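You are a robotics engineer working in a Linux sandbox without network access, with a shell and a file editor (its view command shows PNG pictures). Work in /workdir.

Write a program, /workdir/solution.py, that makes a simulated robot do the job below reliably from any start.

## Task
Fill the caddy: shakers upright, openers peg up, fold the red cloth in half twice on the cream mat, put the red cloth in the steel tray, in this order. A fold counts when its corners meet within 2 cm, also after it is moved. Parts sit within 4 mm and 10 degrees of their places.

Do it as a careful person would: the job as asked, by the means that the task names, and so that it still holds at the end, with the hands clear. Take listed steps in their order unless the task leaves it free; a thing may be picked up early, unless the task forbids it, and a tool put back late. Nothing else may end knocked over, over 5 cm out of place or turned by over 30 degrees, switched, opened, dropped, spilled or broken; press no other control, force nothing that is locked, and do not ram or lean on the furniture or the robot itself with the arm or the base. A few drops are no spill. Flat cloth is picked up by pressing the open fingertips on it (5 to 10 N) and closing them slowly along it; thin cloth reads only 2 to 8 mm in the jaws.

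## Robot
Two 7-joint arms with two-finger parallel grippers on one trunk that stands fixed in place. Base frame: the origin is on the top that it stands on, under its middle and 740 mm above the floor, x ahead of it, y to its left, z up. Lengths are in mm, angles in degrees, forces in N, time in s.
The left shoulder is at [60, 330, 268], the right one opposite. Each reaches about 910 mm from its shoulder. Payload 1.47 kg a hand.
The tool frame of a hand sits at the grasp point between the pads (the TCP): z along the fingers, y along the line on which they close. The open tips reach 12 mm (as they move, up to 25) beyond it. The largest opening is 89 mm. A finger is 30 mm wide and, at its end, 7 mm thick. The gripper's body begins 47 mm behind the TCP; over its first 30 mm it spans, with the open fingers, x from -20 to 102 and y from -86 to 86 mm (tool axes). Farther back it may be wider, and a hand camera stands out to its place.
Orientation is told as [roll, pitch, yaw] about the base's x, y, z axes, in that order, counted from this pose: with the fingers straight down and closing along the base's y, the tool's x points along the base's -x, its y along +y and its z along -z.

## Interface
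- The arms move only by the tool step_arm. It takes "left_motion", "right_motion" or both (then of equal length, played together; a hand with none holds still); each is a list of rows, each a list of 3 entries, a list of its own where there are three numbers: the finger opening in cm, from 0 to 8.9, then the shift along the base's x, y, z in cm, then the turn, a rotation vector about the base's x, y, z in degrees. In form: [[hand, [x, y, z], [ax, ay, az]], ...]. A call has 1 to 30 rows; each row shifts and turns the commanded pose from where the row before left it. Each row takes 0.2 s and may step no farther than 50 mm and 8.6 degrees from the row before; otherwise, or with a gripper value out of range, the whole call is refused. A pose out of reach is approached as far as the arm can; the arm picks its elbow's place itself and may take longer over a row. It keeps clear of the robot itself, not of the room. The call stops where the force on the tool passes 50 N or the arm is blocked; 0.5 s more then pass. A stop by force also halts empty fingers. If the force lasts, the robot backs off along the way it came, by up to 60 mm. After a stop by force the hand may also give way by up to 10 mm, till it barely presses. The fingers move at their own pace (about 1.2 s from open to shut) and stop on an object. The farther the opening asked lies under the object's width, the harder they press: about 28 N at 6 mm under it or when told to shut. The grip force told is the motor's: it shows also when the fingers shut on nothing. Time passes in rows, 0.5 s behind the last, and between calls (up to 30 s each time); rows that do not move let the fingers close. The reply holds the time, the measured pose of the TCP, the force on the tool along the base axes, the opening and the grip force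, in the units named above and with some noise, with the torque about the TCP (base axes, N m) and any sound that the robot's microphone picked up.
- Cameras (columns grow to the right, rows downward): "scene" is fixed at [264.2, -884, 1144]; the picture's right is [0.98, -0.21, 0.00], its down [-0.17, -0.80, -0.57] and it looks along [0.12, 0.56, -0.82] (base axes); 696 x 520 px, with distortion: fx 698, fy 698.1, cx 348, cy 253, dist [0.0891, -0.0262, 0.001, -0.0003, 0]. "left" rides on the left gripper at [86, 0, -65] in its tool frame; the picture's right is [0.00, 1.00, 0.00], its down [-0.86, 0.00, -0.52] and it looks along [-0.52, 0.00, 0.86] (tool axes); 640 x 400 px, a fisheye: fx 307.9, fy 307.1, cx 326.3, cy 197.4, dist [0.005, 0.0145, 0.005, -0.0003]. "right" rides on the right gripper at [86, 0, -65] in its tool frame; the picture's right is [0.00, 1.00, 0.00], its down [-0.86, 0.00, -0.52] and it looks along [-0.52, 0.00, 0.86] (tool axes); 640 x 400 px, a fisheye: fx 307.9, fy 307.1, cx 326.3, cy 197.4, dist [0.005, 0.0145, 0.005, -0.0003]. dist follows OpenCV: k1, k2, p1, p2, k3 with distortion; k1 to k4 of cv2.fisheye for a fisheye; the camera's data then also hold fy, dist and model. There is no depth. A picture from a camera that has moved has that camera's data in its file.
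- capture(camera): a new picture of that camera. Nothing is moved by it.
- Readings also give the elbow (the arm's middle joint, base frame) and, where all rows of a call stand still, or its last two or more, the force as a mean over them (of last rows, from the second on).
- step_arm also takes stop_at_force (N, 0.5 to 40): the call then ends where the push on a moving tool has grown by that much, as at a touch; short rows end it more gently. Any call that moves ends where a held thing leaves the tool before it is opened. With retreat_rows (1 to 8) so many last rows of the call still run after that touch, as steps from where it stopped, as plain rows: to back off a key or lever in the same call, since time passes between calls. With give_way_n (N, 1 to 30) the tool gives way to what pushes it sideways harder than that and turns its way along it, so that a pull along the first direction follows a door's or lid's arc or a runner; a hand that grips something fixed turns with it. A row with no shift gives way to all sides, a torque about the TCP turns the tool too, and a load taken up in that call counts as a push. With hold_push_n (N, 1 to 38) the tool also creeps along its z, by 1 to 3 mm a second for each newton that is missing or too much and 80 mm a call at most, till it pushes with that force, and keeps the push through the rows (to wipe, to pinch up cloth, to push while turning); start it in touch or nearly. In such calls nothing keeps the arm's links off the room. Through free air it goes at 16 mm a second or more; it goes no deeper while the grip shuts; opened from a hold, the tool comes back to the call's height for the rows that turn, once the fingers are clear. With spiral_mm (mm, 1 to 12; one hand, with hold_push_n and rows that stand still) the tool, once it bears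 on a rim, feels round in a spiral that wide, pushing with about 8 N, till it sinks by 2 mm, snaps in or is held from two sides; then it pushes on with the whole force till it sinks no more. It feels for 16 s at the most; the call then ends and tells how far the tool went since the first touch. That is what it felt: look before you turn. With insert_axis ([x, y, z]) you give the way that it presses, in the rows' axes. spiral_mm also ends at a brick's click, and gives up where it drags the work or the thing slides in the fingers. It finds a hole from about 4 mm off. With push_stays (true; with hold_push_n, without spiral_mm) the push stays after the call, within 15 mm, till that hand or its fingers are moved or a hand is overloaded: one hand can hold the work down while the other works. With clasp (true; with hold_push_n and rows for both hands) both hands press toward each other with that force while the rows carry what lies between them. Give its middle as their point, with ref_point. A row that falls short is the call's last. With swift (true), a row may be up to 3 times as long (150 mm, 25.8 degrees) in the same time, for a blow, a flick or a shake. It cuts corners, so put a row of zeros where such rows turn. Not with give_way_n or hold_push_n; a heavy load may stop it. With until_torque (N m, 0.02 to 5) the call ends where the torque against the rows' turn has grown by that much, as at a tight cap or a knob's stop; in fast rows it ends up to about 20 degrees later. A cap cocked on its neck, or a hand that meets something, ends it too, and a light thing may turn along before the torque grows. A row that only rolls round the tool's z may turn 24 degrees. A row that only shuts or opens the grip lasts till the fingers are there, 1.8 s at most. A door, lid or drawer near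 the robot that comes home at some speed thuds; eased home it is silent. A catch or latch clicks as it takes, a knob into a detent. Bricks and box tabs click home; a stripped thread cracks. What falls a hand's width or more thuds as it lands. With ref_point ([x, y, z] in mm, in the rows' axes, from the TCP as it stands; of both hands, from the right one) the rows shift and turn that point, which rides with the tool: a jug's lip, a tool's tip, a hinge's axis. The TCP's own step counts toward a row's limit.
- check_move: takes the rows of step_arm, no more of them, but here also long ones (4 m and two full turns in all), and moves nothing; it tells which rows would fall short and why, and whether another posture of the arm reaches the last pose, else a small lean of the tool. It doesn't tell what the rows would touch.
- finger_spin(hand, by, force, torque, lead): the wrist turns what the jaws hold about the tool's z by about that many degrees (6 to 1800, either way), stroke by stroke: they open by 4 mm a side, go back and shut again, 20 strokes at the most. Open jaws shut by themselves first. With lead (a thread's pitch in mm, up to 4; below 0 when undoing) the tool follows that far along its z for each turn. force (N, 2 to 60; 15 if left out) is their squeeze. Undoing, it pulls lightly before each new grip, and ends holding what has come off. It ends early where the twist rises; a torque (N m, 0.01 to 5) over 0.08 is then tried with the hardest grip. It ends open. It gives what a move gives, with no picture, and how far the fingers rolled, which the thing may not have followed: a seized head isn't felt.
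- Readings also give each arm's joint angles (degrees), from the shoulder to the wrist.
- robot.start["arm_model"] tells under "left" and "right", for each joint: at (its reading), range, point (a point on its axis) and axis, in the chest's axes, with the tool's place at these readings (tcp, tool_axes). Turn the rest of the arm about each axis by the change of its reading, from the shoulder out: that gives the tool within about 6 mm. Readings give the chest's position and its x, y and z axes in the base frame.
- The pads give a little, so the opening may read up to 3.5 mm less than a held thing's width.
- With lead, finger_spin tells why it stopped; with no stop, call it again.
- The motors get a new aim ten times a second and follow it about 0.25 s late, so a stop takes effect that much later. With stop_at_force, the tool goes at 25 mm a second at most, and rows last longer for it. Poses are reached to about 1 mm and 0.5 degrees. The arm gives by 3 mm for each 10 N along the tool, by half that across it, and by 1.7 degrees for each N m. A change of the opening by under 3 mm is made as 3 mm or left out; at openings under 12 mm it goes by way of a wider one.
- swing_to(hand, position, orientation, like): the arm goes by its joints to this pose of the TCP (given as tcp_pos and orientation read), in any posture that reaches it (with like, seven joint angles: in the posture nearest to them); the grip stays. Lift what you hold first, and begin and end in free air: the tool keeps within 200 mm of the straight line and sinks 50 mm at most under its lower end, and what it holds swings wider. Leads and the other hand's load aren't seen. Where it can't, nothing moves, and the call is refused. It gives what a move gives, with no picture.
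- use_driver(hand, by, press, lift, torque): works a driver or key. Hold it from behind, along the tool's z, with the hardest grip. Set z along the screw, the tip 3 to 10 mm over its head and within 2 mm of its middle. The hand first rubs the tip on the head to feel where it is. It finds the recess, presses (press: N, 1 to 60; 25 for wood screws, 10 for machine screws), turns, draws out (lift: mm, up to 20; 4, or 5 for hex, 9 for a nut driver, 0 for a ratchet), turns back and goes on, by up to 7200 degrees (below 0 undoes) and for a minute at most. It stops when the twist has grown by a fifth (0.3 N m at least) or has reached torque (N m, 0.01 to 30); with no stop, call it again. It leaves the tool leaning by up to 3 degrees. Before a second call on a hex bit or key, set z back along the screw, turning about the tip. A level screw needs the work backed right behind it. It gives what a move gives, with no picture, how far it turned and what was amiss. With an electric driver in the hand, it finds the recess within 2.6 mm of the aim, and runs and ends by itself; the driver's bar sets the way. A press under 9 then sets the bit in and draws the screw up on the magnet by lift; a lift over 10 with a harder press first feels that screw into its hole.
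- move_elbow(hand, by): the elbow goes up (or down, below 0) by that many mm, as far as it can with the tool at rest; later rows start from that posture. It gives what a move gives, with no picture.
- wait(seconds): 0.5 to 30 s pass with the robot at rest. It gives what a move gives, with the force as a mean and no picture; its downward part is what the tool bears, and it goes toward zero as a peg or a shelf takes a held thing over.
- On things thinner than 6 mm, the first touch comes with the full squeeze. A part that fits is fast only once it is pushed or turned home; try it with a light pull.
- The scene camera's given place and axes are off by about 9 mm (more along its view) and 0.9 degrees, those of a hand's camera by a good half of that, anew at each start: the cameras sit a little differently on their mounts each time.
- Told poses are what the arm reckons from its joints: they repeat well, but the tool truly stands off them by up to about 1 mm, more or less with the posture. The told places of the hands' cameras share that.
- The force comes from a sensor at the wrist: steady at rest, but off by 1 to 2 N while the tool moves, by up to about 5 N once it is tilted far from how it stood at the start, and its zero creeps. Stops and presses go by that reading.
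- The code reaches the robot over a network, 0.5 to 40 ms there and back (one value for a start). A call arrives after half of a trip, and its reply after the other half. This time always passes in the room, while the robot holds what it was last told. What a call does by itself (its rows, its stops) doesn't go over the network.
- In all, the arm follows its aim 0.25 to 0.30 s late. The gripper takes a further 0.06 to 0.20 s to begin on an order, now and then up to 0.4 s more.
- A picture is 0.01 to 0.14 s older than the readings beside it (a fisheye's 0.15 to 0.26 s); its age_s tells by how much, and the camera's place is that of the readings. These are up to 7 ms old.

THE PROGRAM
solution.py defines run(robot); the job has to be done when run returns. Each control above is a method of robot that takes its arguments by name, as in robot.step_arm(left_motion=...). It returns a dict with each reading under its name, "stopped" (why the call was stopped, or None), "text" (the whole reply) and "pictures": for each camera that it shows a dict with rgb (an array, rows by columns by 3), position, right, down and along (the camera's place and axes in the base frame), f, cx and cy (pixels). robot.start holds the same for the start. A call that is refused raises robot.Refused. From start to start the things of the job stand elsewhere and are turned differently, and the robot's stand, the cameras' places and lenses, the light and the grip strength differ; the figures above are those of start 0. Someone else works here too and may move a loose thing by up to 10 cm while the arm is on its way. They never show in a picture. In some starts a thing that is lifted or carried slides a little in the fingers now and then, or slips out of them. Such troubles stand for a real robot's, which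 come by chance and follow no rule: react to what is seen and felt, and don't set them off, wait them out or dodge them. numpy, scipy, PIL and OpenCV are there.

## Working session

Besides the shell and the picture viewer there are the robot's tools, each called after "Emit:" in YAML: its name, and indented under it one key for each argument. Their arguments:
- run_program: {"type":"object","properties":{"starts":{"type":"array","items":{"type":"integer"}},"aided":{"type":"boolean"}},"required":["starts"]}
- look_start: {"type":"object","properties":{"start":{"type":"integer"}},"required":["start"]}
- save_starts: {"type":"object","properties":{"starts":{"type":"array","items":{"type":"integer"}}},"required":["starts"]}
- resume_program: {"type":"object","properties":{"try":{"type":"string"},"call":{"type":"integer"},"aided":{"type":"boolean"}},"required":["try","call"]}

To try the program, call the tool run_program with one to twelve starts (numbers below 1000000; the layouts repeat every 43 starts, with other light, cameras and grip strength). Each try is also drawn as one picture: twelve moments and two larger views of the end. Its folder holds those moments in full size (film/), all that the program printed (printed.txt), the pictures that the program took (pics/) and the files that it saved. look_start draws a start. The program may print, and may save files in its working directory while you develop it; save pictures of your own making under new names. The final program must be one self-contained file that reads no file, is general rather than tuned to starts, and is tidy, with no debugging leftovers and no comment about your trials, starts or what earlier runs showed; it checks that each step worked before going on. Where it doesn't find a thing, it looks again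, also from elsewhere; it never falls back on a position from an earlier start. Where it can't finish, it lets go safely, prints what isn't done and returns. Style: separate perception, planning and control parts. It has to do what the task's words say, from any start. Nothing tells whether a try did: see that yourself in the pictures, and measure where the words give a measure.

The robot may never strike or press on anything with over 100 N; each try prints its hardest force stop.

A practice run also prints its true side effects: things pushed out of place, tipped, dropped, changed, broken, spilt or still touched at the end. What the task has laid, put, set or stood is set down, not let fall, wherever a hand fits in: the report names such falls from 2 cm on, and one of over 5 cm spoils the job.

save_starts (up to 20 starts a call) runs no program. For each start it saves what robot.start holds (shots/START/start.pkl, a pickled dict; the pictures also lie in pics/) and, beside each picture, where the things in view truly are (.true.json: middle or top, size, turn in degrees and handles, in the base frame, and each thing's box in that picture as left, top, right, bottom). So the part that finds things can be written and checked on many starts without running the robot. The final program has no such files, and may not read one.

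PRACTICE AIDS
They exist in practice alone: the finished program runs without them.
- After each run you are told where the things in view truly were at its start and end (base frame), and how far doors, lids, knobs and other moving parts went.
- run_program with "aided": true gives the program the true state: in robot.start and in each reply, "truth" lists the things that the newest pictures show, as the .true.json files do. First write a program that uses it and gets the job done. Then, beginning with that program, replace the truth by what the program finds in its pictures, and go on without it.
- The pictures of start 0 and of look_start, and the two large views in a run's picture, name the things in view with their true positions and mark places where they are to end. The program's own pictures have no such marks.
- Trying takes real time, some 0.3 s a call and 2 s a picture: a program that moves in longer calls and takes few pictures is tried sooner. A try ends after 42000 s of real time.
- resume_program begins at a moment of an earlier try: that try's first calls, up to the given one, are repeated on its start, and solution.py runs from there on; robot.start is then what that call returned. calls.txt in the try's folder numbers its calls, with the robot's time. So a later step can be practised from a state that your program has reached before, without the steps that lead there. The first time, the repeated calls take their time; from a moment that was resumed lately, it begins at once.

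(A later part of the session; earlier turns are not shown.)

```bash
cd /workdir; mkdir -p tools view; cat > tools/summ.py <<'E'
import json,pickle,sys,numpy as np
for s in range(0,46):
    d=pickle.load(open(f'shots/{s}/start.pkl','rb'))
    th={}
    for c in ['scene','right','left']:
        for t in json.load(open(f'shots/{s}/pics/000_{c}.true.json'))['things']:
            key=(t['name'],tuple(t.get('centre',t.get('top'))))
            th[key]=t
    print('==',s,'cam',d['pictures']['scene']['position'],d['pictures']['scene']['f'],'L',d['left_tcp_pos'],'R',d['right_tcp_pos'],'chest',d['chest position'])
    o=[]
    for (n,c),t in sorted(th.items()):
        if n=='red cloth':
            cs=np.array(t['own_corners'])
            o.append(f"cloth{[int(x) for x in c[:2]]} {np.linalg.norm(cs[0]-cs[1]):.0f}x{np.linalg.norm(cs[1]-cs[2]):.0f} yaw{np.degrees(np.arctan2(*(cs[2]-cs[1])[1::-1])):.0f} top{t['top_z']:.0f}")
        elif n=='tray': pass
        else: o.append(f"{n.replace(' shaker','').replace('peg ','').replace('stall ','')}{[int(x) for x in c[:2]]} {'x'.join(str(int(x)) for x in t['size'])} y{t['yaw']:.0f}"+(f" t{t['tilt']}" if t.get('tilt') not in (None,0,90) else ''))
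    print('   ','; '.join(o))
E
python3 tools/summ.py
```

```text
== 0 cam [ 264.2 -884.  1144. ] 698.0 L [460.5, 47.8, 224.9] R [419.8, -438.5, 350.5] chest [-0.1, 0.2, 267.9]
    cream mat[429, 30] 320x434 y-90; mint[161, -161] 29x29x74 y70; opener[370, -247] 20x20x82 y-87; opener[403, -177] 20x20x82 y-82; cloth[421, 21] 282x382 yaw-2 top7; salt[154, -274] 36x36x74 y-149; spice[289, -251] 46x46x74 y-92; caddy[351, -336] 260x66x32 y4; steel tray[640, -266] 270x210x20 y-3
== 1 cam [347.1 868.3 927.1] 698.0 L [462.8, 8.0, 326.5] R [368.1, -356.7, 334.9] chest [-0.2, -0.2, 268.1]
    cream mat[429, 30] 320x434 y-90; mint[418, -244] 29x29x74 y16; opener[238, -163] 20x20x82 y-92; opener[349, -166] 20x20x82 y-93; cloth[430, 30] 283x383 yaw-1 top6; salt[288, -253] 36x36x74 y-118; spice[129, -212] 46x46x74 y-145; caddy[322, -334] 260x66x32 y-3; steel tray[629, -257] 270x210x20 y0
== 2 cam [ 324.1 -768.9  845.2] 698.0 L [462.9, -2.7, 250.0] R [402.3, -498.3, 306.3] chest [-0.0, -0.1, 268.0]
    cream mat[429, -20] 320x434 y-90; mint[334, -289] 29x29x74 y-165; opener[217, -232] 20x20x82 y-117; opener[366, -221] 20x20x82 y-91; cloth[445, -18] 282x382 yaw-2 top7; salt[130, -99] 36x36x74 y-132; spice[399, -289] 46x46x74 y-68; caddy[295, -385] 260x66x32 y-4; steel tray[645, -325] 270x210x20 y1
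== 3 cam [538.6 927.3 807.8] 698.0 L [489.9, 12.4, 348.0] R [433.4, -481.0, 307.3] chest [-0.0, 0.0, 268.0]
    cream mat[429, 30] 320x434 y-90; mint[296, -244] 29x29x74 y-131; opener[261, -190] 20x20x82 y-82; opener[383, -172] 20x20x82 y-97; cloth[430, 30] 283x383 yaw-1 top6; salt[126, -203] 36x36x74 y-54; spice[426, -235] 46x46x74 y-107; caddy[332, -344] 260x66x32 y3; steel tray[629, -257] 270x210x20 y0
== 4 cam [ 902.6 -449.1  832.1] 641.6 L [509.3, 17.3, 263.9] R [451.5, -391.4, 290.8] chest [0.1, -0.2, 268.1]
    cream mat[353, -29] 320x434 y-45; mint[524, -204] 29x29x74 y-132; opener[371, -293] 20x20x82 y-46; opener[462, -198] 20x20x82 y-44; cloth[354, -28] 283x383 yaw44 top6; salt[402, -335] 36x36x74 y124; spice[288, -362] 46x46x74 y-140; caddy[479, -384] 260x66x32 y43; steel tray[697, -90] 270x210x20 y45
== 5 cam [ 130.8 -818.5  721.6] 660.8 L [386.0, -66.2, 307.9] R [363.5, -471.2, 332.3] chest [-0.1, 0.1, 268.0]
    cream mat[379, -20] 320x434 y-90; mint[313, -308] 29x29x74 y-99; opener[213, -218] 20x20x82 y-86; opener[383, -227] 20x20x82 y-86; cloth[387, -27] 283x383 yaw-2 top7; salt[130, -250] 36x36x74 y118; spice[376, -291] 46x46x74 y-57; caddy[278, -395] 260x66x32 y0; steel tray[586, -312] 270x210x20 y1
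== 6 cam [ 601.5 -845.7  656.3] 668.2 L [391.2, -28.5, 310.3] R [549.4, -330.0, 310.6] chest [0.0, 0.2, 268.1]
    cream mat[429, -20] 320x434 y-90; mint[290, -309] 29x29x74 y117; opener[279, -235] 20x20x82 y-71; opener[448, -225] 20x20x82 y-94; cloth[410, -15] 282x383 yaw-1 top7; salt[196, -304] 36x36x74 y40; spice[448, -294] 46x46x74 y-125; caddy[262, -405] 260x66x32 y177; steel tray[642, -319] 270x210x20 y0
== 7 cam [ 762.4 -722.7  666.9] 698.0 L [462.5, 11.4, 261.8] R [413.5, -478.8, 348.6] chest [0.0, -0.1, 268.1]
    cream mat[353, -29] 320x434 y-45; mint[368, -444] 29x29x74 y130; opener[358, -309] 20x20x82 y-48; opener[447, -216] 20x20x82 y-50; cloth[342, -23] 283x383 yaw43 top7; salt[411, -357] 36x36x74 y-125; spice[529, -228] 46x46x74 y-153; caddy[538, -341] 260x66x32 y46; steel tray[705, -90] 270x210x20 y44
== 8 cam [ 458.  -728.3  779.2] 645.4 L [462.4, 16.5, 253.2] R [346.3, -307.0, 340.6] chest [-0.1, -0.1, 268.1]
    cream mat[429, 30] 320x434 y-90; mint[242, -257] 29x29x74 y-93; opener[325, -231] 20x20x82 y-115; opener[389, -169] 20x20x82 y-86; cloth[430, 30] 283x383 yaw-1 top6; salt[176, -164] 36x36x74 y-62; spice[445, -232] 46x46x74 y64; caddy[325, -348] 260x66x32 y0; steel tray[644, -270] 270x210x20 y-3
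== 9 cam [ 945.9 -508.1  663.7] 656.7 L [462.1, -23.1, 291.9] R [461.5, -446.6, 303.8] chest [-0.0, 0.0, 268.1]
    cream mat[282, -29] 320x434 y-45; mint[224, -370] 29x29x74 y53; opener[289, -312] 20x20x82 y-55; opener[401, -196] 20x20x82 y-41; cloth[275, -38] 282x382 yaw42 top7; salt[385, -312] 36x36x74 y-106; spice[481, -222] 46x46x74 y101; caddy[467, -364] 260x66x32 y45; steel tray[634, -94] 270x210x20 y44
== 10 cam [ 747.4 -606.9  841.8] 594.1 L [461.6, 30.2, 351.7] R [388.4, -439.5, 303.8] chest [-0.0, 0.1, 268.0]
    cream mat[353, -29] 320x434 y-45; mint[439, -331] 29x29x74 y-22; opener[398, -297] 20x20x82 y-40; opener[462, -198] 20x20x82 y-44; cloth[366, -27] 282x382 yaw42 top7; salt[370, -387] 36x36x74 y104; spice[518, -229] 46x46x74 y-24; caddy[515, -387] 260x66x32 y51; steel tray[714, -100] 270x210x20 y46
== 11 cam [464.5 550.8 761.2] 698.0 L [556.7, 19.9, 273.5] R [467.5, -423.8, 254.2] chest [-0.1, 0.0, 268.0]
    cream mat[429, 30] 320x434 y-90; mint[353, -216] 29x29x74 y-93; opener[216, -171] 20x20x82 y-84; opener[436, -174] 20x20x82 y-84; cloth[420, 36] 282x383 yaw1 top7; salt[112, -132] 36x36x74 y43; spice[263, -236] 46x46x74 y-41; caddy[346, -347] 260x66x32 y-1; steel tray[632, -269] 270x210x20 y-1
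== 12 cam [ 833.2 -596.   752.7] 698.0 L [461.3, -30.3, 255.6] R [419.5, -496.6, 305.6] chest [-0.0, 0.2, 267.9]
    cream mat[282, -29] 320x434 y-45; mint[310, -354] 29x29x74 y38; opener[307, -285] 20x20x82 y-51; opener[399, -234] 20x20x82 y-46; cloth[276, -45] 282x383 yaw45 top7; salt[223, -331] 36x36x74 y-115; spice[478, -192] 46x46x74 y-29; caddy[421, -384] 260x66x32 y37; steel tray[627, -90] 270x210x20 y45
== 13 cam [  735.4 -1200.4  1224.3] 698.0 L [383.8, 79.0, 352.3] R [356.5, -295.1, 334.9] chest [-0.0, 0.1, 268.0]
    cream mat[282, 42] 320x434 y-45; mint[304, -319] 29x29x74 y150; opener[309, -224] 20x20x82 y-45; opener[377, -152] 20x20x82 y-54; cloth[297, 48] 282x382 yaw45 top7; salt[402, -210] 36x36x74 y-121; spice[480, -178] 46x46x74 y49; caddy[468, -302] 260x66x32 y45; steel tray[645, -20] 270x210x20 y42
== 14 cam [384.  558.7 750. ] 631.6 L [462.0, 33.0, 257.7] R [549.6, -329.8, 257.4] chest [-0.2, -0.0, 268.1]
    cream mat[379, 30] 320x434 y-90; mint[123, -12] 29x29x74 y-44; opener[237, -190] 20x20x82 y-88; opener[357, -197] 20x20x82 y-112; cloth[380, 30] 283x383 yaw-1 top6; salt[131, -183] 36x36x74 y93; spice[231, -244] 46x46x74 y91; caddy[275, -341] 260x66x32 y-4; steel tray[588, -276] 270x210x20 y0
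== 15 cam [497.9 628.8 637.3] 536.9 L [462.8, 6.6, 301.5] R [379.8, -380.4, 309.5] chest [-0.1, -0.1, 268.1]
    cream mat[429, 30] 320x434 y-90; mint[165, -134] 29x29x74 y-78; opener[291, -239] 20x20x82 y-66; opener[376, -167] 20x20x82 y-87; cloth[423, 33] 282x383 yaw1 top7; salt[153, -249] 36x36x74 y119; spice[403, -232] 46x46x74 y-115; caddy[318, -345] 260x66x32 y-2; steel tray[637, -264] 270x210x20 y-1
== 16 cam [600.6 521.2 766.2] 537.6 L [462.8, -16.0, 348.7] R [360.1, -291.4, 322.0] chest [0.0, 0.0, 268.0]
    cream mat[429, 30] 320x434 y-90; mint[82, -167] 29x29x74 y-36; opener[212, -174] 20x20x82 y-118; opener[406, -193] 20x20x82 y-89; cloth[446, 32] 283x383 yaw-1 top7; salt[247, -253] 36x36x74 y14; spice[326, -237] 46x46x74 y-90; caddy[334, -333] 260x66x32 y5; steel tray[633, -263] 270x210x20 y1
== 17 cam [474.5 467.3 784.5] 530.4 L [496.7, 2.0, 305.1] R [419.6, -457.2, 272.7] chest [0.0, -0.1, 267.9]
    cream mat[429, -20] 320x434 y-90; mint[415, -271] 29x29x74 y121; opener[275, -261] 20x20x82 y-112; opener[387, -217] 20x20x82 y-89; cloth[447, -14] 282x383 yaw-2 top7; salt[161, -244] 36x36x74 y85; spice[125, -159] 46x46x74 y-82; caddy[288, -388] 260x66x32 y5; steel tray[626, -323] 270x210x20 y1
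== 18 cam [337.8 551.7 688.2] 578.9 L [462.6, -11.2, 339.6] R [384.6, -512.5, 329.8] chest [-0.0, 0.0, 268.1]
    cream mat[379, -20] 320x434 y-90; mint[281, -280] 29x29x74 y-23; opener[177, -217] 20x20x82 y-113; opener[329, -226] 20x20x82 y-93; cloth[390, -28] 283x383 yaw-1 top7; salt[65, -128] 36x36x74 y-85; spice[379, -291] 46x46x74 y-70; caddy[290, -371] 260x66x32 y-1; steel tray[579, -307] 270x210x20 y0
== 19 cam [ 965.1 -456.7  653.3] 646.5 L [496.3, 18.9, 292.3] R [407.8, -369.4, 269.6] chest [-0.1, 0.0, 268.0]
    cream mat[282, -29] 320x434 y-45; mint[176, -394] 29x29x74 y-17; opener[325, -336] 20x20x82 y-59; opener[419, -178] 20x20x82 y-39; cloth[275, -45] 282x383 yaw45 top7; salt[327, -472] 36x36x74 y-8; spice[415, -280] 46x46x74 y-105; caddy[470, -344] 260x66x32 y45; steel tray[627, -90] 270x210x20 y45
== 20 cam [1185.9 -562.5  987.6] 698.0 L [488.6, 74.8, 224.8] R [448.4, -482.1, 300.9] chest [-0.1, -0.0, 268.2]
    cream mat[353, -29] 320x434 y-45; mint[406, -349] 29x29x74 y142; opener[465, -201] 20x20x82 y-41; opener[500, -265] 20x20x82 y-78; cloth[357, -35] 282x382 yaw42 top7; salt[270, -331] 36x36x74 y-89; spice[361, -430] 46x46x74 y-103; caddy[558, -348] 260x66x32 y47; steel tray[712, -100] 270x210x20 y44
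== 21 cam [-128.1 -332.3  868.5] 683.7 L [460.9, -41.1, 252.0] R [433.8, -330.3, 251.8] chest [0.1, -0.1, 268.1]
    cream mat[379, -20] 320x434 y-90; mint[252, -312] 29x29x74 y-89; opener[198, -228] 20x20x82 y-88; opener[349, -221] 20x20x82 y-87; cloth[396, -13] 283x383 yaw-0 top7; salt[49, -204] 36x36x74 y-24; spice[335, -276] 46x46x74 y-92; caddy[271, -387] 260x66x32 y0; steel tray[581, -305] 270x210x20 y6
== 22 cam [   61.  -1062.   1221.5] 698.0 L [388.9, -43.7, 323.0] R [68.8, -730.9, 281.4] chest [-0.1, -0.1, 268.1]
    cream mat[429, -70] 320x434 y-90; mint[205, -329] 29x29x74 y113; opener[250, -263] 20x20x82 y-92; opener[394, -271] 20x20x82 y-86; cloth[424, -65] 282x382 yaw1 top7; salt[312, -320] 36x36x74 y-100; spice[410, -333] 46x46x74 y-110; caddy[293, -438] 260x66x32 y-171
== 23 cam [ 839.6 -293.7  935.3] 635.1 L [461.8, -31.6, 324.4] R [431.3, -478.3, 246.0] chest [0.0, 0.1, 268.0]
    cream mat[282, 42] 320x434 y-45; mint[516, -197] 29x29x74 y107; opener[308, -266] 20x20x82 y-45; opener[392, -137] 20x20x82 y-42; cloth[301, 47] 283x383 yaw45 top7; salt[386, -224] 36x36x74 y-179; spice[440, -181] 46x46x74 y-36; caddy[326, -426] 260x66x32 y-125; steel tray[620, -51] 270x210x20 y45
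== 24 cam [  80.9 -440.9  876.6] 576.1 L [458.0, 68.2, 256.4] R [381.0, -318.8, 346.6] chest [-0.2, -0.0, 268.1]
    cream mat[282, 42] 320x434 y-45; mint[209, -331] 29x29x74 y-79; opener[326, -256] 20x20x82 y-32; opener[426, -97] 20x20x82 y-49; cloth[302, 53] 282x383 yaw44 top7; salt[406, -201] 36x36x74 y-21; spice[493, -158] 46x46x74 y-35; caddy[484, -286] 260x66x32 y43; steel tray[630, -14] 270x210x20 y50
== 25 cam [1014.9 -412.3  761.7] 642.4 L [390.1, -35.9, 332.6] R [449.8, -456.1, 263.1] chest [-0.2, -0.0, 267.7]
    cream mat[353, -29] 320x434 y-45; mint[352, -376] 29x29x74 y-29; opener[348, -307] 20x20x82 y-47; opener[447, -243] 20x20x82 y-49; cloth[349, -43] 283x383 yaw43 top7; salt[218, -344] 36x36x74 y-142; spice[505, -277] 46x46x74 y-142; caddy[493, -404] 260x66x32 y43
== 26 cam [ 658.  -624.7  715. ] 672.7 L [527.5, 83.0, 352.2] R [380.6, -263.8, 314.3] chest [0.1, 0.1, 268.0]
    cream mat[282, 42] 320x434 y-45; mint[181, -334] 29x29x74 y45; opener[312, -242] 20x20x82 y-23; opener[396, -124] 20x20x82 y-45; cloth[297, 42] 282x383 yaw45 top7; salt[165, -246] 36x36x74 y-98; spice[449, -170] 46x46x74 y-74; caddy[455, -292] 260x66x32 y49; steel tray[638, -22] 270x210x20 y41
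== 27 cam [  18.2 -359.3  867.5] 584.4 L [499.4, -24.0, 315.8] R [441.5, -371.1, 257.4] chest [0.1, 0.1, 268.0]
    cream mat[353, -29] 320x434 y-45; mint[439, -349] 29x29x74 y156; opener[390, -299] 20x20x82 y-34; opener[459, -203] 20x20x82 y-46; cloth[354, -13] 283x383 yaw44 top7; salt[342, -390] 36x36x74 y3; spice[515, -239] 46x46x74 y100; caddy[540, -344] 260x66x32 y45; steel tray[707, -92] 270x210x20 y49
== 28 cam [ 782.1 -638.9  780.9] 662.8 L [462.3, 15.2, 284.8] R [392.2, -469.5, 326.1] chest [0.1, 0.2, 267.8]
    cream mat[353, -29] 320x434 y-45; mint[432, -299] 29x29x74 y129; opener[378, -283] 20x20x82 y-42; opener[462, -198] 20x20x82 y-44; cloth[347, -37] 283x383 yaw45 top7; salt[273, -402] 36x36x74 y21; spice[523, -224] 46x46x74 y-68; caddy[506, -393] 260x66x32 y41; steel tray[704, -80] 270x210x20 y47
== 29 cam [ 346.7 -905.   948.2] 698.0 L [462.2, -22.3, 267.2] R [68.1, -730.2, 255.1] chest [0.0, 0.0, 267.9]
    cream mat[429, -70] 320x434 y-90; mint[325, -332] 29x29x74 y68; opener[239, -272] 20x20x82 y-101; opener[370, -273] 20x20x82 y-92; cloth[444, -81] 282x383 yaw-1 top7; salt[186, -348] 36x36x74 y63; spice[402, -336] 46x46x74 y138; caddy[307, -428] 260x66x32 y179
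== 30 cam [ 453.9 1161.9 1192.8] 698.0 L [389.8, 44.5, 329.2] R [379.2, -409.7, 289.0] chest [-0.0, 0.1, 268.0]
    cream mat[429, 30] 320x434 y-90; mint[180, -328] 29x29x74 y-4; opener[273, -243] 20x20x82 y-86; opener[345, -197] 20x20x82 y-91; cloth[417, 32] 282x383 yaw-2 top6; salt[154, -177] 36x36x74 y41; spice[444, -235] 46x46x74 y-106; caddy[347, -318] 260x66x32 y1; steel tray[629, -267] 270x210x20 y-1
== 31 cam [ -65.8 -377.5  864.9] 687.8 L [462.9, -5.7, 304.6] R [461.1, -367.2, 250.2] chest [0.0, -0.1, 267.9]
    cream mat[429, 30] 320x434 y-90; mint[158, -207] 29x29x74 y-11; opener[343, -259] 20x20x82 y-91; opener[386, -171] 20x20x82 y-84; cloth[414, 28] 283x383 yaw-1 top7; salt[258, -244] 36x36x74 y-84; spice[436, -231] 46x46x74 y-78; caddy[339, -325] 260x66x32 y0; steel tray[629, -266] 270x210x20 y-3
== 32 cam [435.1 647.  604.2] 613.6 L [460.4, 50.9, 225.0] R [452.7, -451.9, 294.1] chest [0.1, -0.0, 268.0]
    cream mat[429, 30] 320x434 y-90; mint[328, -227] 29x29x74 y170; opener[242, -204] 20x20x82 y-100; opener[426, -171] 20x20x82 y-81; cloth[431, 23] 282x383 yaw-1 top7; salt[76, -196] 36x36x74 y177; spice[422, -253] 46x46x74 y-102; caddy[339, -337] 260x66x32 y-2; steel tray[641, -258] 270x210x20 y3
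== 33 cam [482.9 603.8 686.6] 577.2 L [497.2, -16.1, 283.6] R [402.4, -350.4, 261.5] chest [0.0, 0.1, 268.1]
    cream mat[429, 30] 320x434 y-90; mint[323, -223] 29x29x74 y-116; opener[236, -174] 20x20x82 y-107; opener[367, -170] 20x20x82 y-95; cloth[430, 30] 283x383 yaw-1 top6; salt[191, -239] 36x36x74 y-166; spice[412, -252] 46x46x74 y20; caddy[290, -341] 260x66x32 y3; steel tray[630, -265] 270x210x20 y4
== 34 cam [-7.000e-01 -8.264e+02  6.370e+02] 651.9 L [463.0, 5.4, 266.2] R [389.4, -442.9, 351.8] chest [-0.0, 0.0, 268.0]
    cream mat[282, -29] 320x434 y-45; mint[232, -403] 29x29x74 y137; opener[312, -287] 20x20x82 y-41; opener[418, -184] 20x20x82 y-45; cloth[285, -38] 283x383 yaw42 top7; salt[347, -341] 36x36x74 y-36; spice[401, -279] 46x46x74 y-34; caddy[398, -430] 260x66x32 y-122; steel tray[642, -95] 270x210x20 y48
== 35 cam [459.  581.  702.5] 624.2 L [461.2, -37.4, 224.8] R [459.6, -444.0, 284.2] chest [0.1, -0.1, 268.0]
    cream mat[379, 30] 320x434 y-90; mint[135, -206] 29x29x74 y175; opener[209, -194] 20x20x82 y-89; opener[324, -166] 20x20x82 y-88; cloth[366, 32] 282x383 yaw-1 top7; salt[203, -244] 36x36x74 y178; spice[328, -222] 46x46x74 y-91; caddy[288, -335] 260x66x32 y-4; steel tray[579, -257] 270x210x20 y0
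== 36 cam [ 959.2 -575.5  628.7] 646.2 L [388.6, 46.9, 311.1] R [346.8, -306.6, 347.6] chest [-0.1, 0.2, 267.9]
    cream mat[353, -29] 320x434 y-45; mint[351, -391] 29x29x74 y-15; opener[375, -292] 20x20x82 y-53; opener[475, -235] 20x20x82 y-48; cloth[347, -38] 282x383 yaw42 top7; salt[436, -308] 36x36x74 y37; spice[558, -187] 46x46x74 y-48; caddy[524, -341] 260x66x32 y45
== 37 cam [ 166.  -990.1  996.2] 698.0 L [388.9, 46.7, 286.2] R [418.3, -392.0, 313.3] chest [-0.0, -0.1, 268.0]
    cream mat[429, 30] 320x434 y-90; mint[353, -231] 29x29x74 y21; opener[234, -180] 20x20x82 y-99; opener[367, -173] 20x20x82 y-97; cloth[416, 29] 282x383 yaw0 top7; salt[273, -241] 36x36x74 y83; spice[445, -250] 46x46x74 y-160; caddy[310, -337] 260x66x32 y0; steel tray[629, -257] 270x210x20 y0
== 38 cam [454.  513.7 793.7] 618.7 L [462.9, -4.6, 323.5] R [463.3, -442.4, 259.1] chest [-0.1, 0.0, 268.1]
    cream mat[429, 30] 320x434 y-90; mint[440, -222] 29x29x74 y-77; opener[349, -218] 20x20x82 y-81; opener[387, -167] 20x20x82 y-89; cloth[439, 34] 282x383 yaw0 top7; salt[165, -131] 36x36x74 y114; spice[232, -261] 46x46x74 y-92; caddy[337, -345] 260x66x32 y0; steel tray[631, -268] 270x210x20 y1
== 39 cam [468.3 434.6 816.3] 605.5 L [388.4, -50.8, 325.3] R [437.8, -495.2, 341.6] chest [0.0, 0.0, 268.1]
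    cream mat[429, -20] 320x434 y-90; mint[249, -295] 29x29x74 y-32; opener[273, -231] 20x20x82 y-91; opener[401, -212] 20x20x82 y-89; cloth[444, -26] 282x383 yaw-2 top7; salt[139, -200] 36x36x74 y-164; spice[404, -282] 46x46x74 y-90; caddy[300, -377] 260x66x32 y-174; steel tray[633, -320] 270x210x20 y-2
== 40 cam [ 478.8 -738.6  684.4] 640.3 L [462.4, 0.0, 354.5] R [346.8, -307.1, 333.7] chest [-0.1, 0.1, 267.9]
    cream mat[282, 42] 320x434 y-45; mint[396, -191] 29x29x74 y-69; opener[316, -237] 20x20x82 y-55; opener[442, -120] 20x20x82 y-53; cloth[296, 42] 282x383 yaw43 top7; salt[165, -279] 36x36x74 y-21; spice[225, -348] 46x46x74 y31; caddy[378, -323] 260x66x32 y44; steel tray[639, -32] 270x210x20 y44
== 41 cam [  606.3 -1129.2  1211.7] 698.0 L [462.8, -8.8, 324.7] R [68.4, -730.6, 304.1] chest [0.0, 0.1, 268.1]
    cream mat[429, -70] 320x434 y-90; mint[178, -256] 29x29x74 y86; opener[262, -269] 20x20x82 y-92; opener[387, -267] 20x20x82 y-89; cloth[430, -70] 283x383 yaw-1 top6; salt[214, -357] 36x36x74 y23; spice[322, -332] 46x46x74 y50; caddy[315, -441] 260x66x32 y-4
== 42 cam [ 419.5 -837.3  608.9] 641.7 L [521.5, 25.5, 329.9] R [363.1, -286.5, 322.4] chest [0.1, -0.1, 268.2]
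    cream mat[429, 30] 320x434 y-90; mint[143, -175] 29x29x74 y109; opener[249, -176] 20x20x82 y-102; opener[364, -167] 20x20x82 y-91; cloth[430, 30] 283x383 yaw-1 top6; salt[277, -239] 36x36x74 y-7; spice[362, -240] 46x46x74 y-90; caddy[329, -327] 260x66x32 y2; steel tray[626, -259] 270x210x20 y-1
== 43 cam [400.1 611.2 668.6] 547.6 L [462.1, -27.0, 337.0] R [470.4, -435.3, 265.8] chest [0.1, -0.2, 268.1]
    cream mat[429, 30] 320x434 y-90; mint[161, -161] 29x29x74 y70; opener[370, -247] 20x20x82 y-87; opener[403, -177] 20x20x82 y-82; cloth[421, 21] 283x382 yaw-2 top7; salt[153, -274] 36x36x74 y-149; spice[289, -251] 46x46x74 y-92; caddy[351, -336] 260x66x32 y4; steel tray[640, -266] 270x210x20 y-3
== 44 cam [ 528.1 -820.5  968.2] 663.1 L [462.3, 17.9, 289.8] R [239.1, -688.1, 312.2] chest [0.0, -0.2, 268.0]
    cream mat[429, 30] 320x434 y-90; mint[418, -244] 29x29x74 y16; opener[238, -163] 20x20x82 y-92; opener[348, -166] 20x20x82 y-93; cloth[430, 30] 283x383 yaw-1 top6; salt[288, -253] 36x36x74 y-118; spice[129, -212] 46x46x74 y-145; caddy[322, -334] 260x66x32 y-3; steel tray[629, -257] 270x210x20 y0
== 45 cam [389.5 594.8 622.6] 622.8 L [463.3, 7.8, 266.0] R [429.9, -475.6, 292.7] chest [0.1, -0.0, 268.1]
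    cream mat[429, -20] 320x434 y-90; mint[334, -289] 29x29x74 y-165; opener[217, -232] 20x20x82 y-117; opener[366, -221] 20x20x82 y-91; cloth[445, -18] 282x382 yaw-2 top7; salt[130, -99] 36x36x74 y-132; spice[399, -289] 46x46x74 y-68; caddy[295, -385] 260x66x32 y-4; steel tray[645, -325] 270x210x20 y1
```

```bash
cd /workdir; cat > tools/mont.py <<'E'
import sys,cv2,numpy as np
def mont(ims,cols,w,out,labels=None):
    r=[]
    for i,im in enumerate(ims):
        h=int(im.shape[0]*w/im.shape[1]); im=cv2.resize(im,(w,h),interpolation=cv2.INTER_AREA if w<im.shape[1] else cv2.INTER_CUBIC)
        if labels: cv2.putText(im,str(labels[i]),(4,16),0,0.5,(0,255,255),1)
        r.append(im)
    H=max(i.shape[0] for i in r)
    r=[np.pad(i,((0,H-i.shape[0]),(0,0),(0,0))) for i in r]
    while len(r)%cols: r.append(np.zeros_like(r[0]))
    cv2.imwrite(out,np.vstack([np.hstack(r[i:i+cols]) for i in range(0,len(r),cols)]))
if __name__=='__main__':
    out,cols,w=sys.argv[1],int(sys.argv[2]),int(sys.argv[3]); f=sys.argv[4:]
    mont([cv2.imread(x) for x in f],cols,w,out,['/'.join(x.split('/')[-3:]).replace('/pics','').replace('.png','')[-34:] for x in f])
E
python3 tools/mont.py view/a.png 4 480 $(for s in 2 3 4 5 6 7 8 9 10 11 12 13 14 15 16 17; do echo shots/$s/pics/000_scene.png; done)
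python3 tools/mont.py view/b.png 4 480 $(for s in 18 19 20 21 22 23 24 25 26 27 29 31 34 36 40 41; do echo shots/$s/pics/000_scene.png; done)
```

```text
(no output)
```

View /workdir/view/a.png

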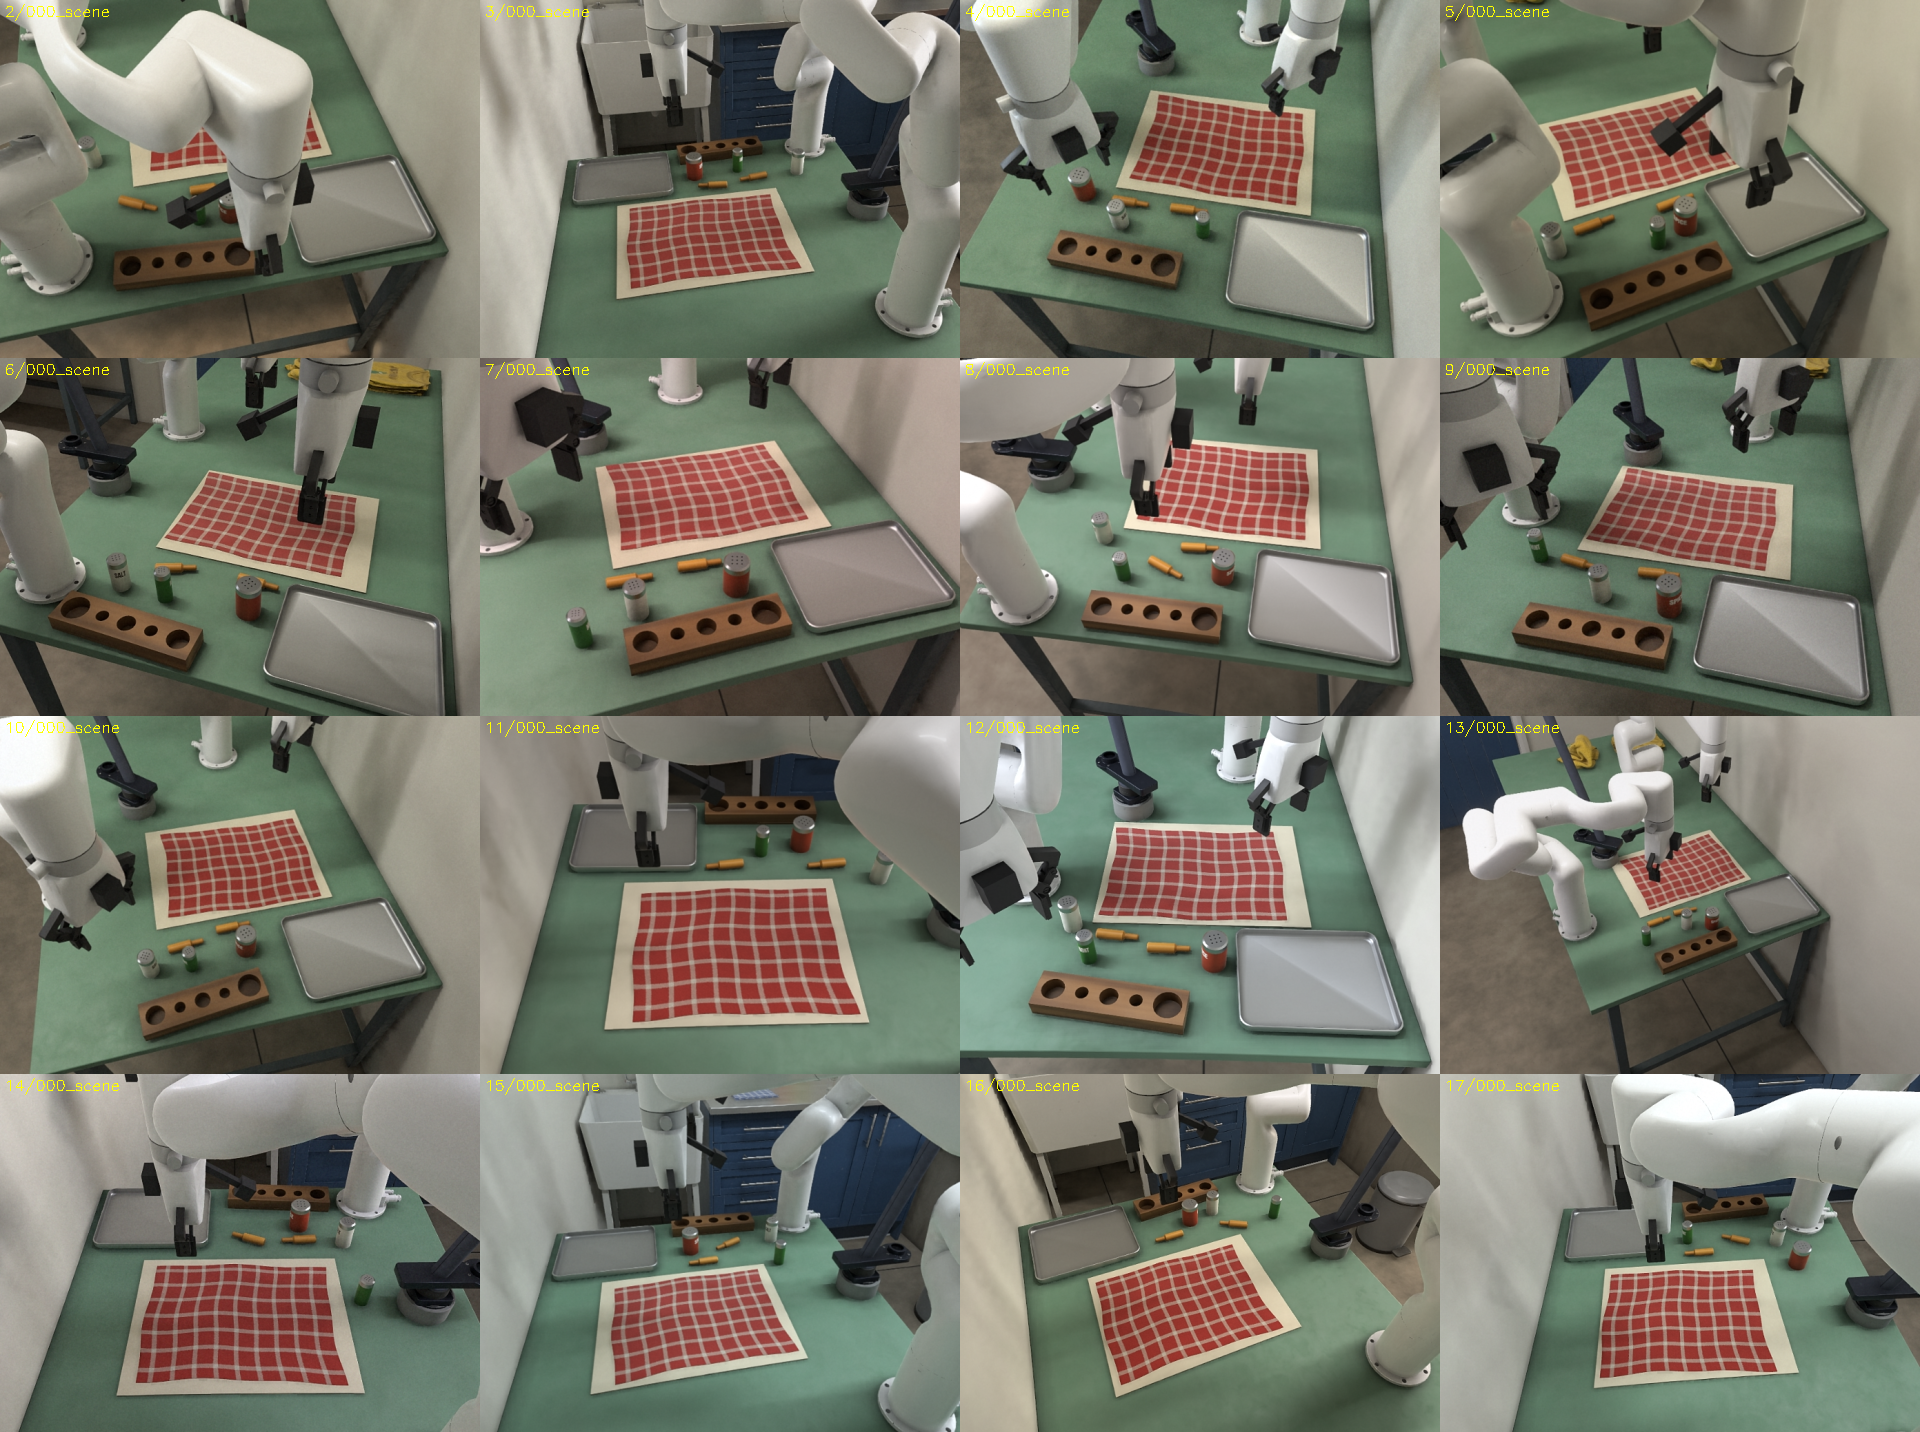

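View /workdir/view/b.png

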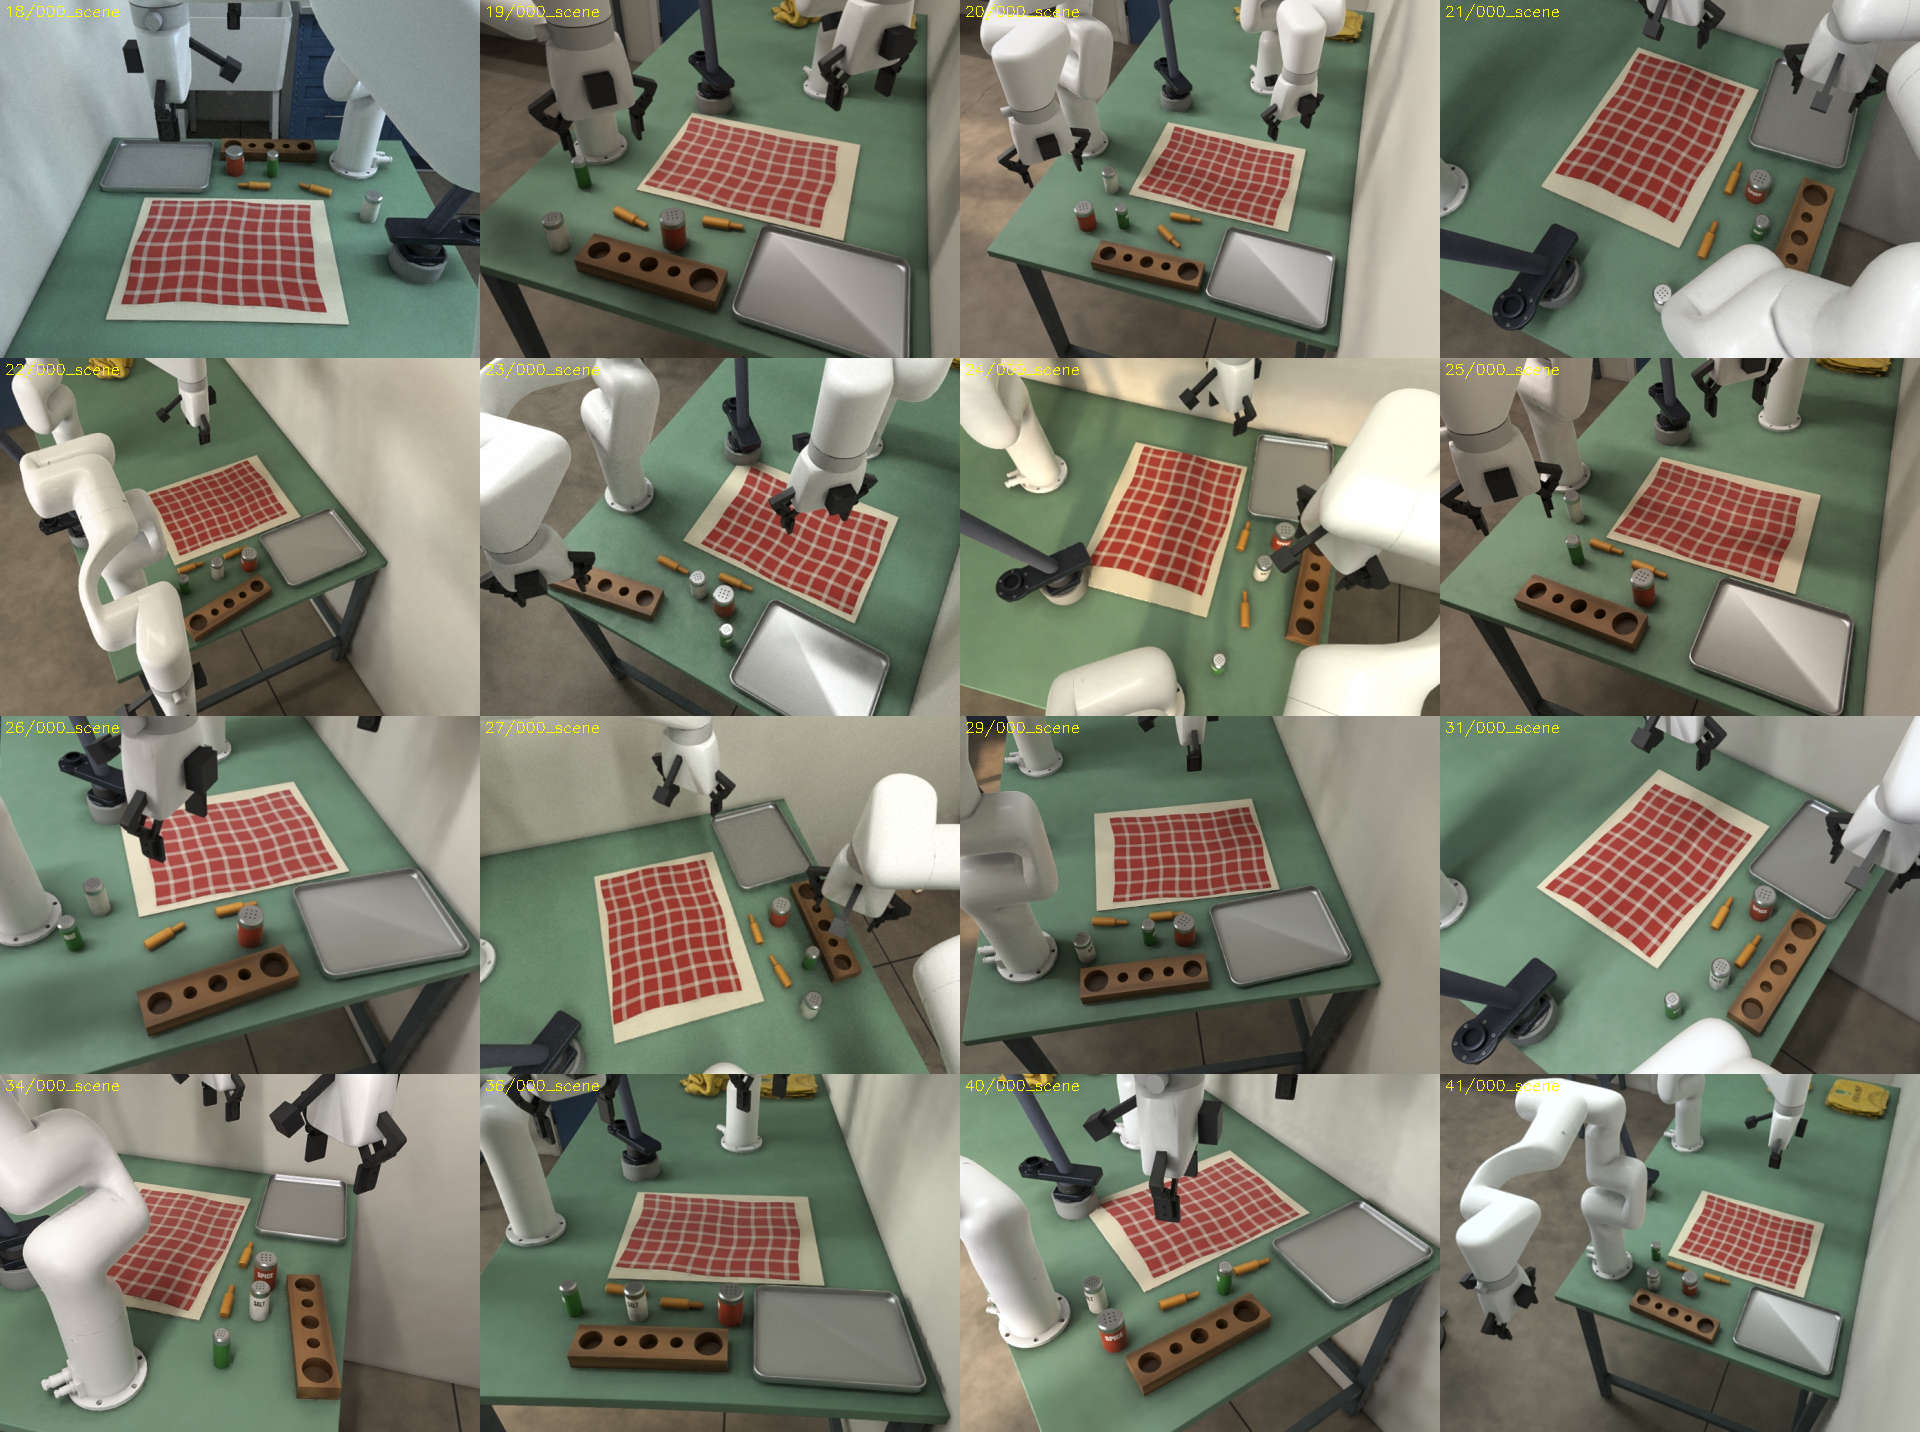

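```bash
cd /workdir; mkdir -p exp; cat > exp/lib.py <<'E'
import numpy as np, pickle, time
from scipy.spatial.transform import Rotation as Rot
R0=np.diag([-1.,1.,-1.])
def ori2R(o): return Rot.from_euler('xyz',o,degrees=True).as_matrix()@R0
def R2ori(R): return Rot.from_matrix(R@R0).as_euler('xyz',degrees=True)
def down(yaw,tilt=0.,roll=0.):
    # tilt>0: camera side up
    return Rot.from_euler('z',yaw,degrees=True).as_matrix()@Rot.from_euler('y',tilt,degrees=True).as_matrix()@Rot.from_euler('x',roll,degrees=True).as_matrix()@R0
class Bot:
    def __init__(s,robot):
        s.r=robot; s.last=robot.start; s.grip={h:min(89.,robot.start[h+'_width']) for h in('left','right')}; s.log=[]; s.truth={}
        s.note(robot.start,'start')
    def note(s,rep,tag):
        s.last=rep
        for t in (rep.get('truth') or {}).get('things',[]) if isinstance(rep.get('truth'),dict) else (rep.get('truth') or []):
            s.truth.setdefault(t['name'],[])
        s.log.append((tag,{k:v for k,v in rep.items() if k!='pictures'}))
        return rep
    def pos(s,h): return np.array(s.last[h+'_tcp_pos'],float)
    def R(s,h): return ori2R(s.last[h+'_orientation'])
    def show(s,tag,hs=('left','right')):
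        r=s.last
        print(f"[{r['time']:.1f}] {tag} stopped={r['stopped']}",' | '.join(f"{h[0]} p{r[h+'_tcp_pos']} o{r[h+'_orientation']} F{r[h+'_wrist_force']} w{r[h+'_width']} g{r[h+'_finger_force']}" for h in hs))
    def rows(s,h,way,n):
        p,R,g=s.pos(h),s.R(h),s.grip[h]; out=[]
        for (p1,R1,g1),k in zip(way,n):
            p1=p if p1 is None else np.array(p1,float); R1=R if R1 is None else R1; g1=g if g1 is None else g1
            rv=Rot.from_matrix(R1@R.T).as_rotvec(degrees=True)/k; d=(p1-p)/k/10
            for i in range(k): out.append([float(g+(g1-g)*(i+1)/k)/10,d.tolist(),rv.tolist()])
            p,R,g=p1,R1,g1
        s.grip[h]=g
        return out
    def path(s,ways,step=40.,rot=8.,n=None,tag='',**kw):
        if n is None:
            m=len(next(iter(ways.values()))); n=[1]*m
            for h,way in ways.items():
                p,R=s.pos(h),s.R(h)
                for i,(p1,R1,g1) in enumerate(way):
                    p1=p if p1 is None else np.array(p1,float); R1=R if R1 is None else R1
                    n[i]=max(n[i],int(np.ceil(np.linalg.norm(p1-p)/step)),int(np.ceil(np.degrees(Rot.from_matrix(R1@R.T).magnitude())/rot))); p,R=p1,R1
        rows={h:s.rows(h,w,n) for h,w in ways.items()}
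        N=sum(n)
        for i in range(0,N,30):
            t=time.time()
            rep=s.note(s.r.step_arm(**{h+'_motion':r[i:i+30] for h,r in rows.items()},**kw),tag)
            s.show(tag+f' ({time.time()-t:.1f}s real)',list(ways))
            if rep['stopped']: break
        return rep
    def go(s,h,p=None,R=None,g=None,**kw):
        if isinstance(kw.get('n'),int): kw['n']=[kw['n']]
        return s.path({h:[(p,R,g)]},**kw)
    def cap(s,c):
        rep=s.r.capture(camera=c); s.log.append(('cap',{k:v for k,v in rep.items() if k!='pictures'})); s.caprep=rep
        return rep['pictures'][c]
    def save(s): pickle.dump(s.log,open('log.pkl','wb'))
E
cat > exp/e1.py <<'E'
def run(robot):
    b=Bot(robot)
    print(type(robot.start.get('truth')), str(robot.start.get('truth'))[:300])
    rep=b.go('left',[400,250,300])
    print(rep.keys(), list(rep['pictures'].keys())); print(rep['text'])
    b.go('right',[400,-336,200],down(0,-20)); b.cap('right'); print(b.caprep.keys()); print(b.caprep['text'])
    b.go('right',[351,-336,130],down(90,0)); b.cap('right'); b.cap('scene')
    b.go('right',[390,-215,110],down(90,0)); b.cap('right')
    b.go('right',[390,-215,250],down(0,0)); 
    b.go('right',[400,-100,200],down(90,0))
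    r=robot.check_move(left_motion=[[8.9,[0,-20,-10],[-60,0,0]]]); print(r['text'])
    b.go('left',[400,130,200],down(-90,-50)); b.cap('left')
    for g in (40,20,0):
        b.go('right',g=g,n=6); b.cap('left')
    b.go('right',None,down(0,0),89); b.cap('left')
    for g in (40,20,0):
        b.go('right',g=g,n=6); b.cap('left'); b.cap('right')
    b.save()
E
sed -i 's/down(-90,-50)); b.cap/down(-90,0)); b.go("left",[400,130,200],down(-90,-40)); b.cap/' exp/e1.py
python3 - <<'E'
exec(open('/workdir/exp/lib.py').read())
for t in (0,20,-20): print(t, down(0,t).round(2).T)
E
```

```text
0 [[-1.  0.  0.]
 [ 0.  1.  0.]
 [ 0.  0. -1.]]
20 [[-0.94  0.    0.34]
 [ 0.    1.    0.  ]
 [-0.34  0.   -0.94]]
-20 [[-0.94  0.   -0.34]
 [ 0.    1.    0.  ]
 [ 0.34  0.   -0.94]]
```

```bash
cd /workdir; sed -i 's/down(0,-20)); b.cap/down(0,20)); b.cap/' exp/e1.py; cat exp/lib.py exp/e1.py > solution.py
```

```text
(no output)
```

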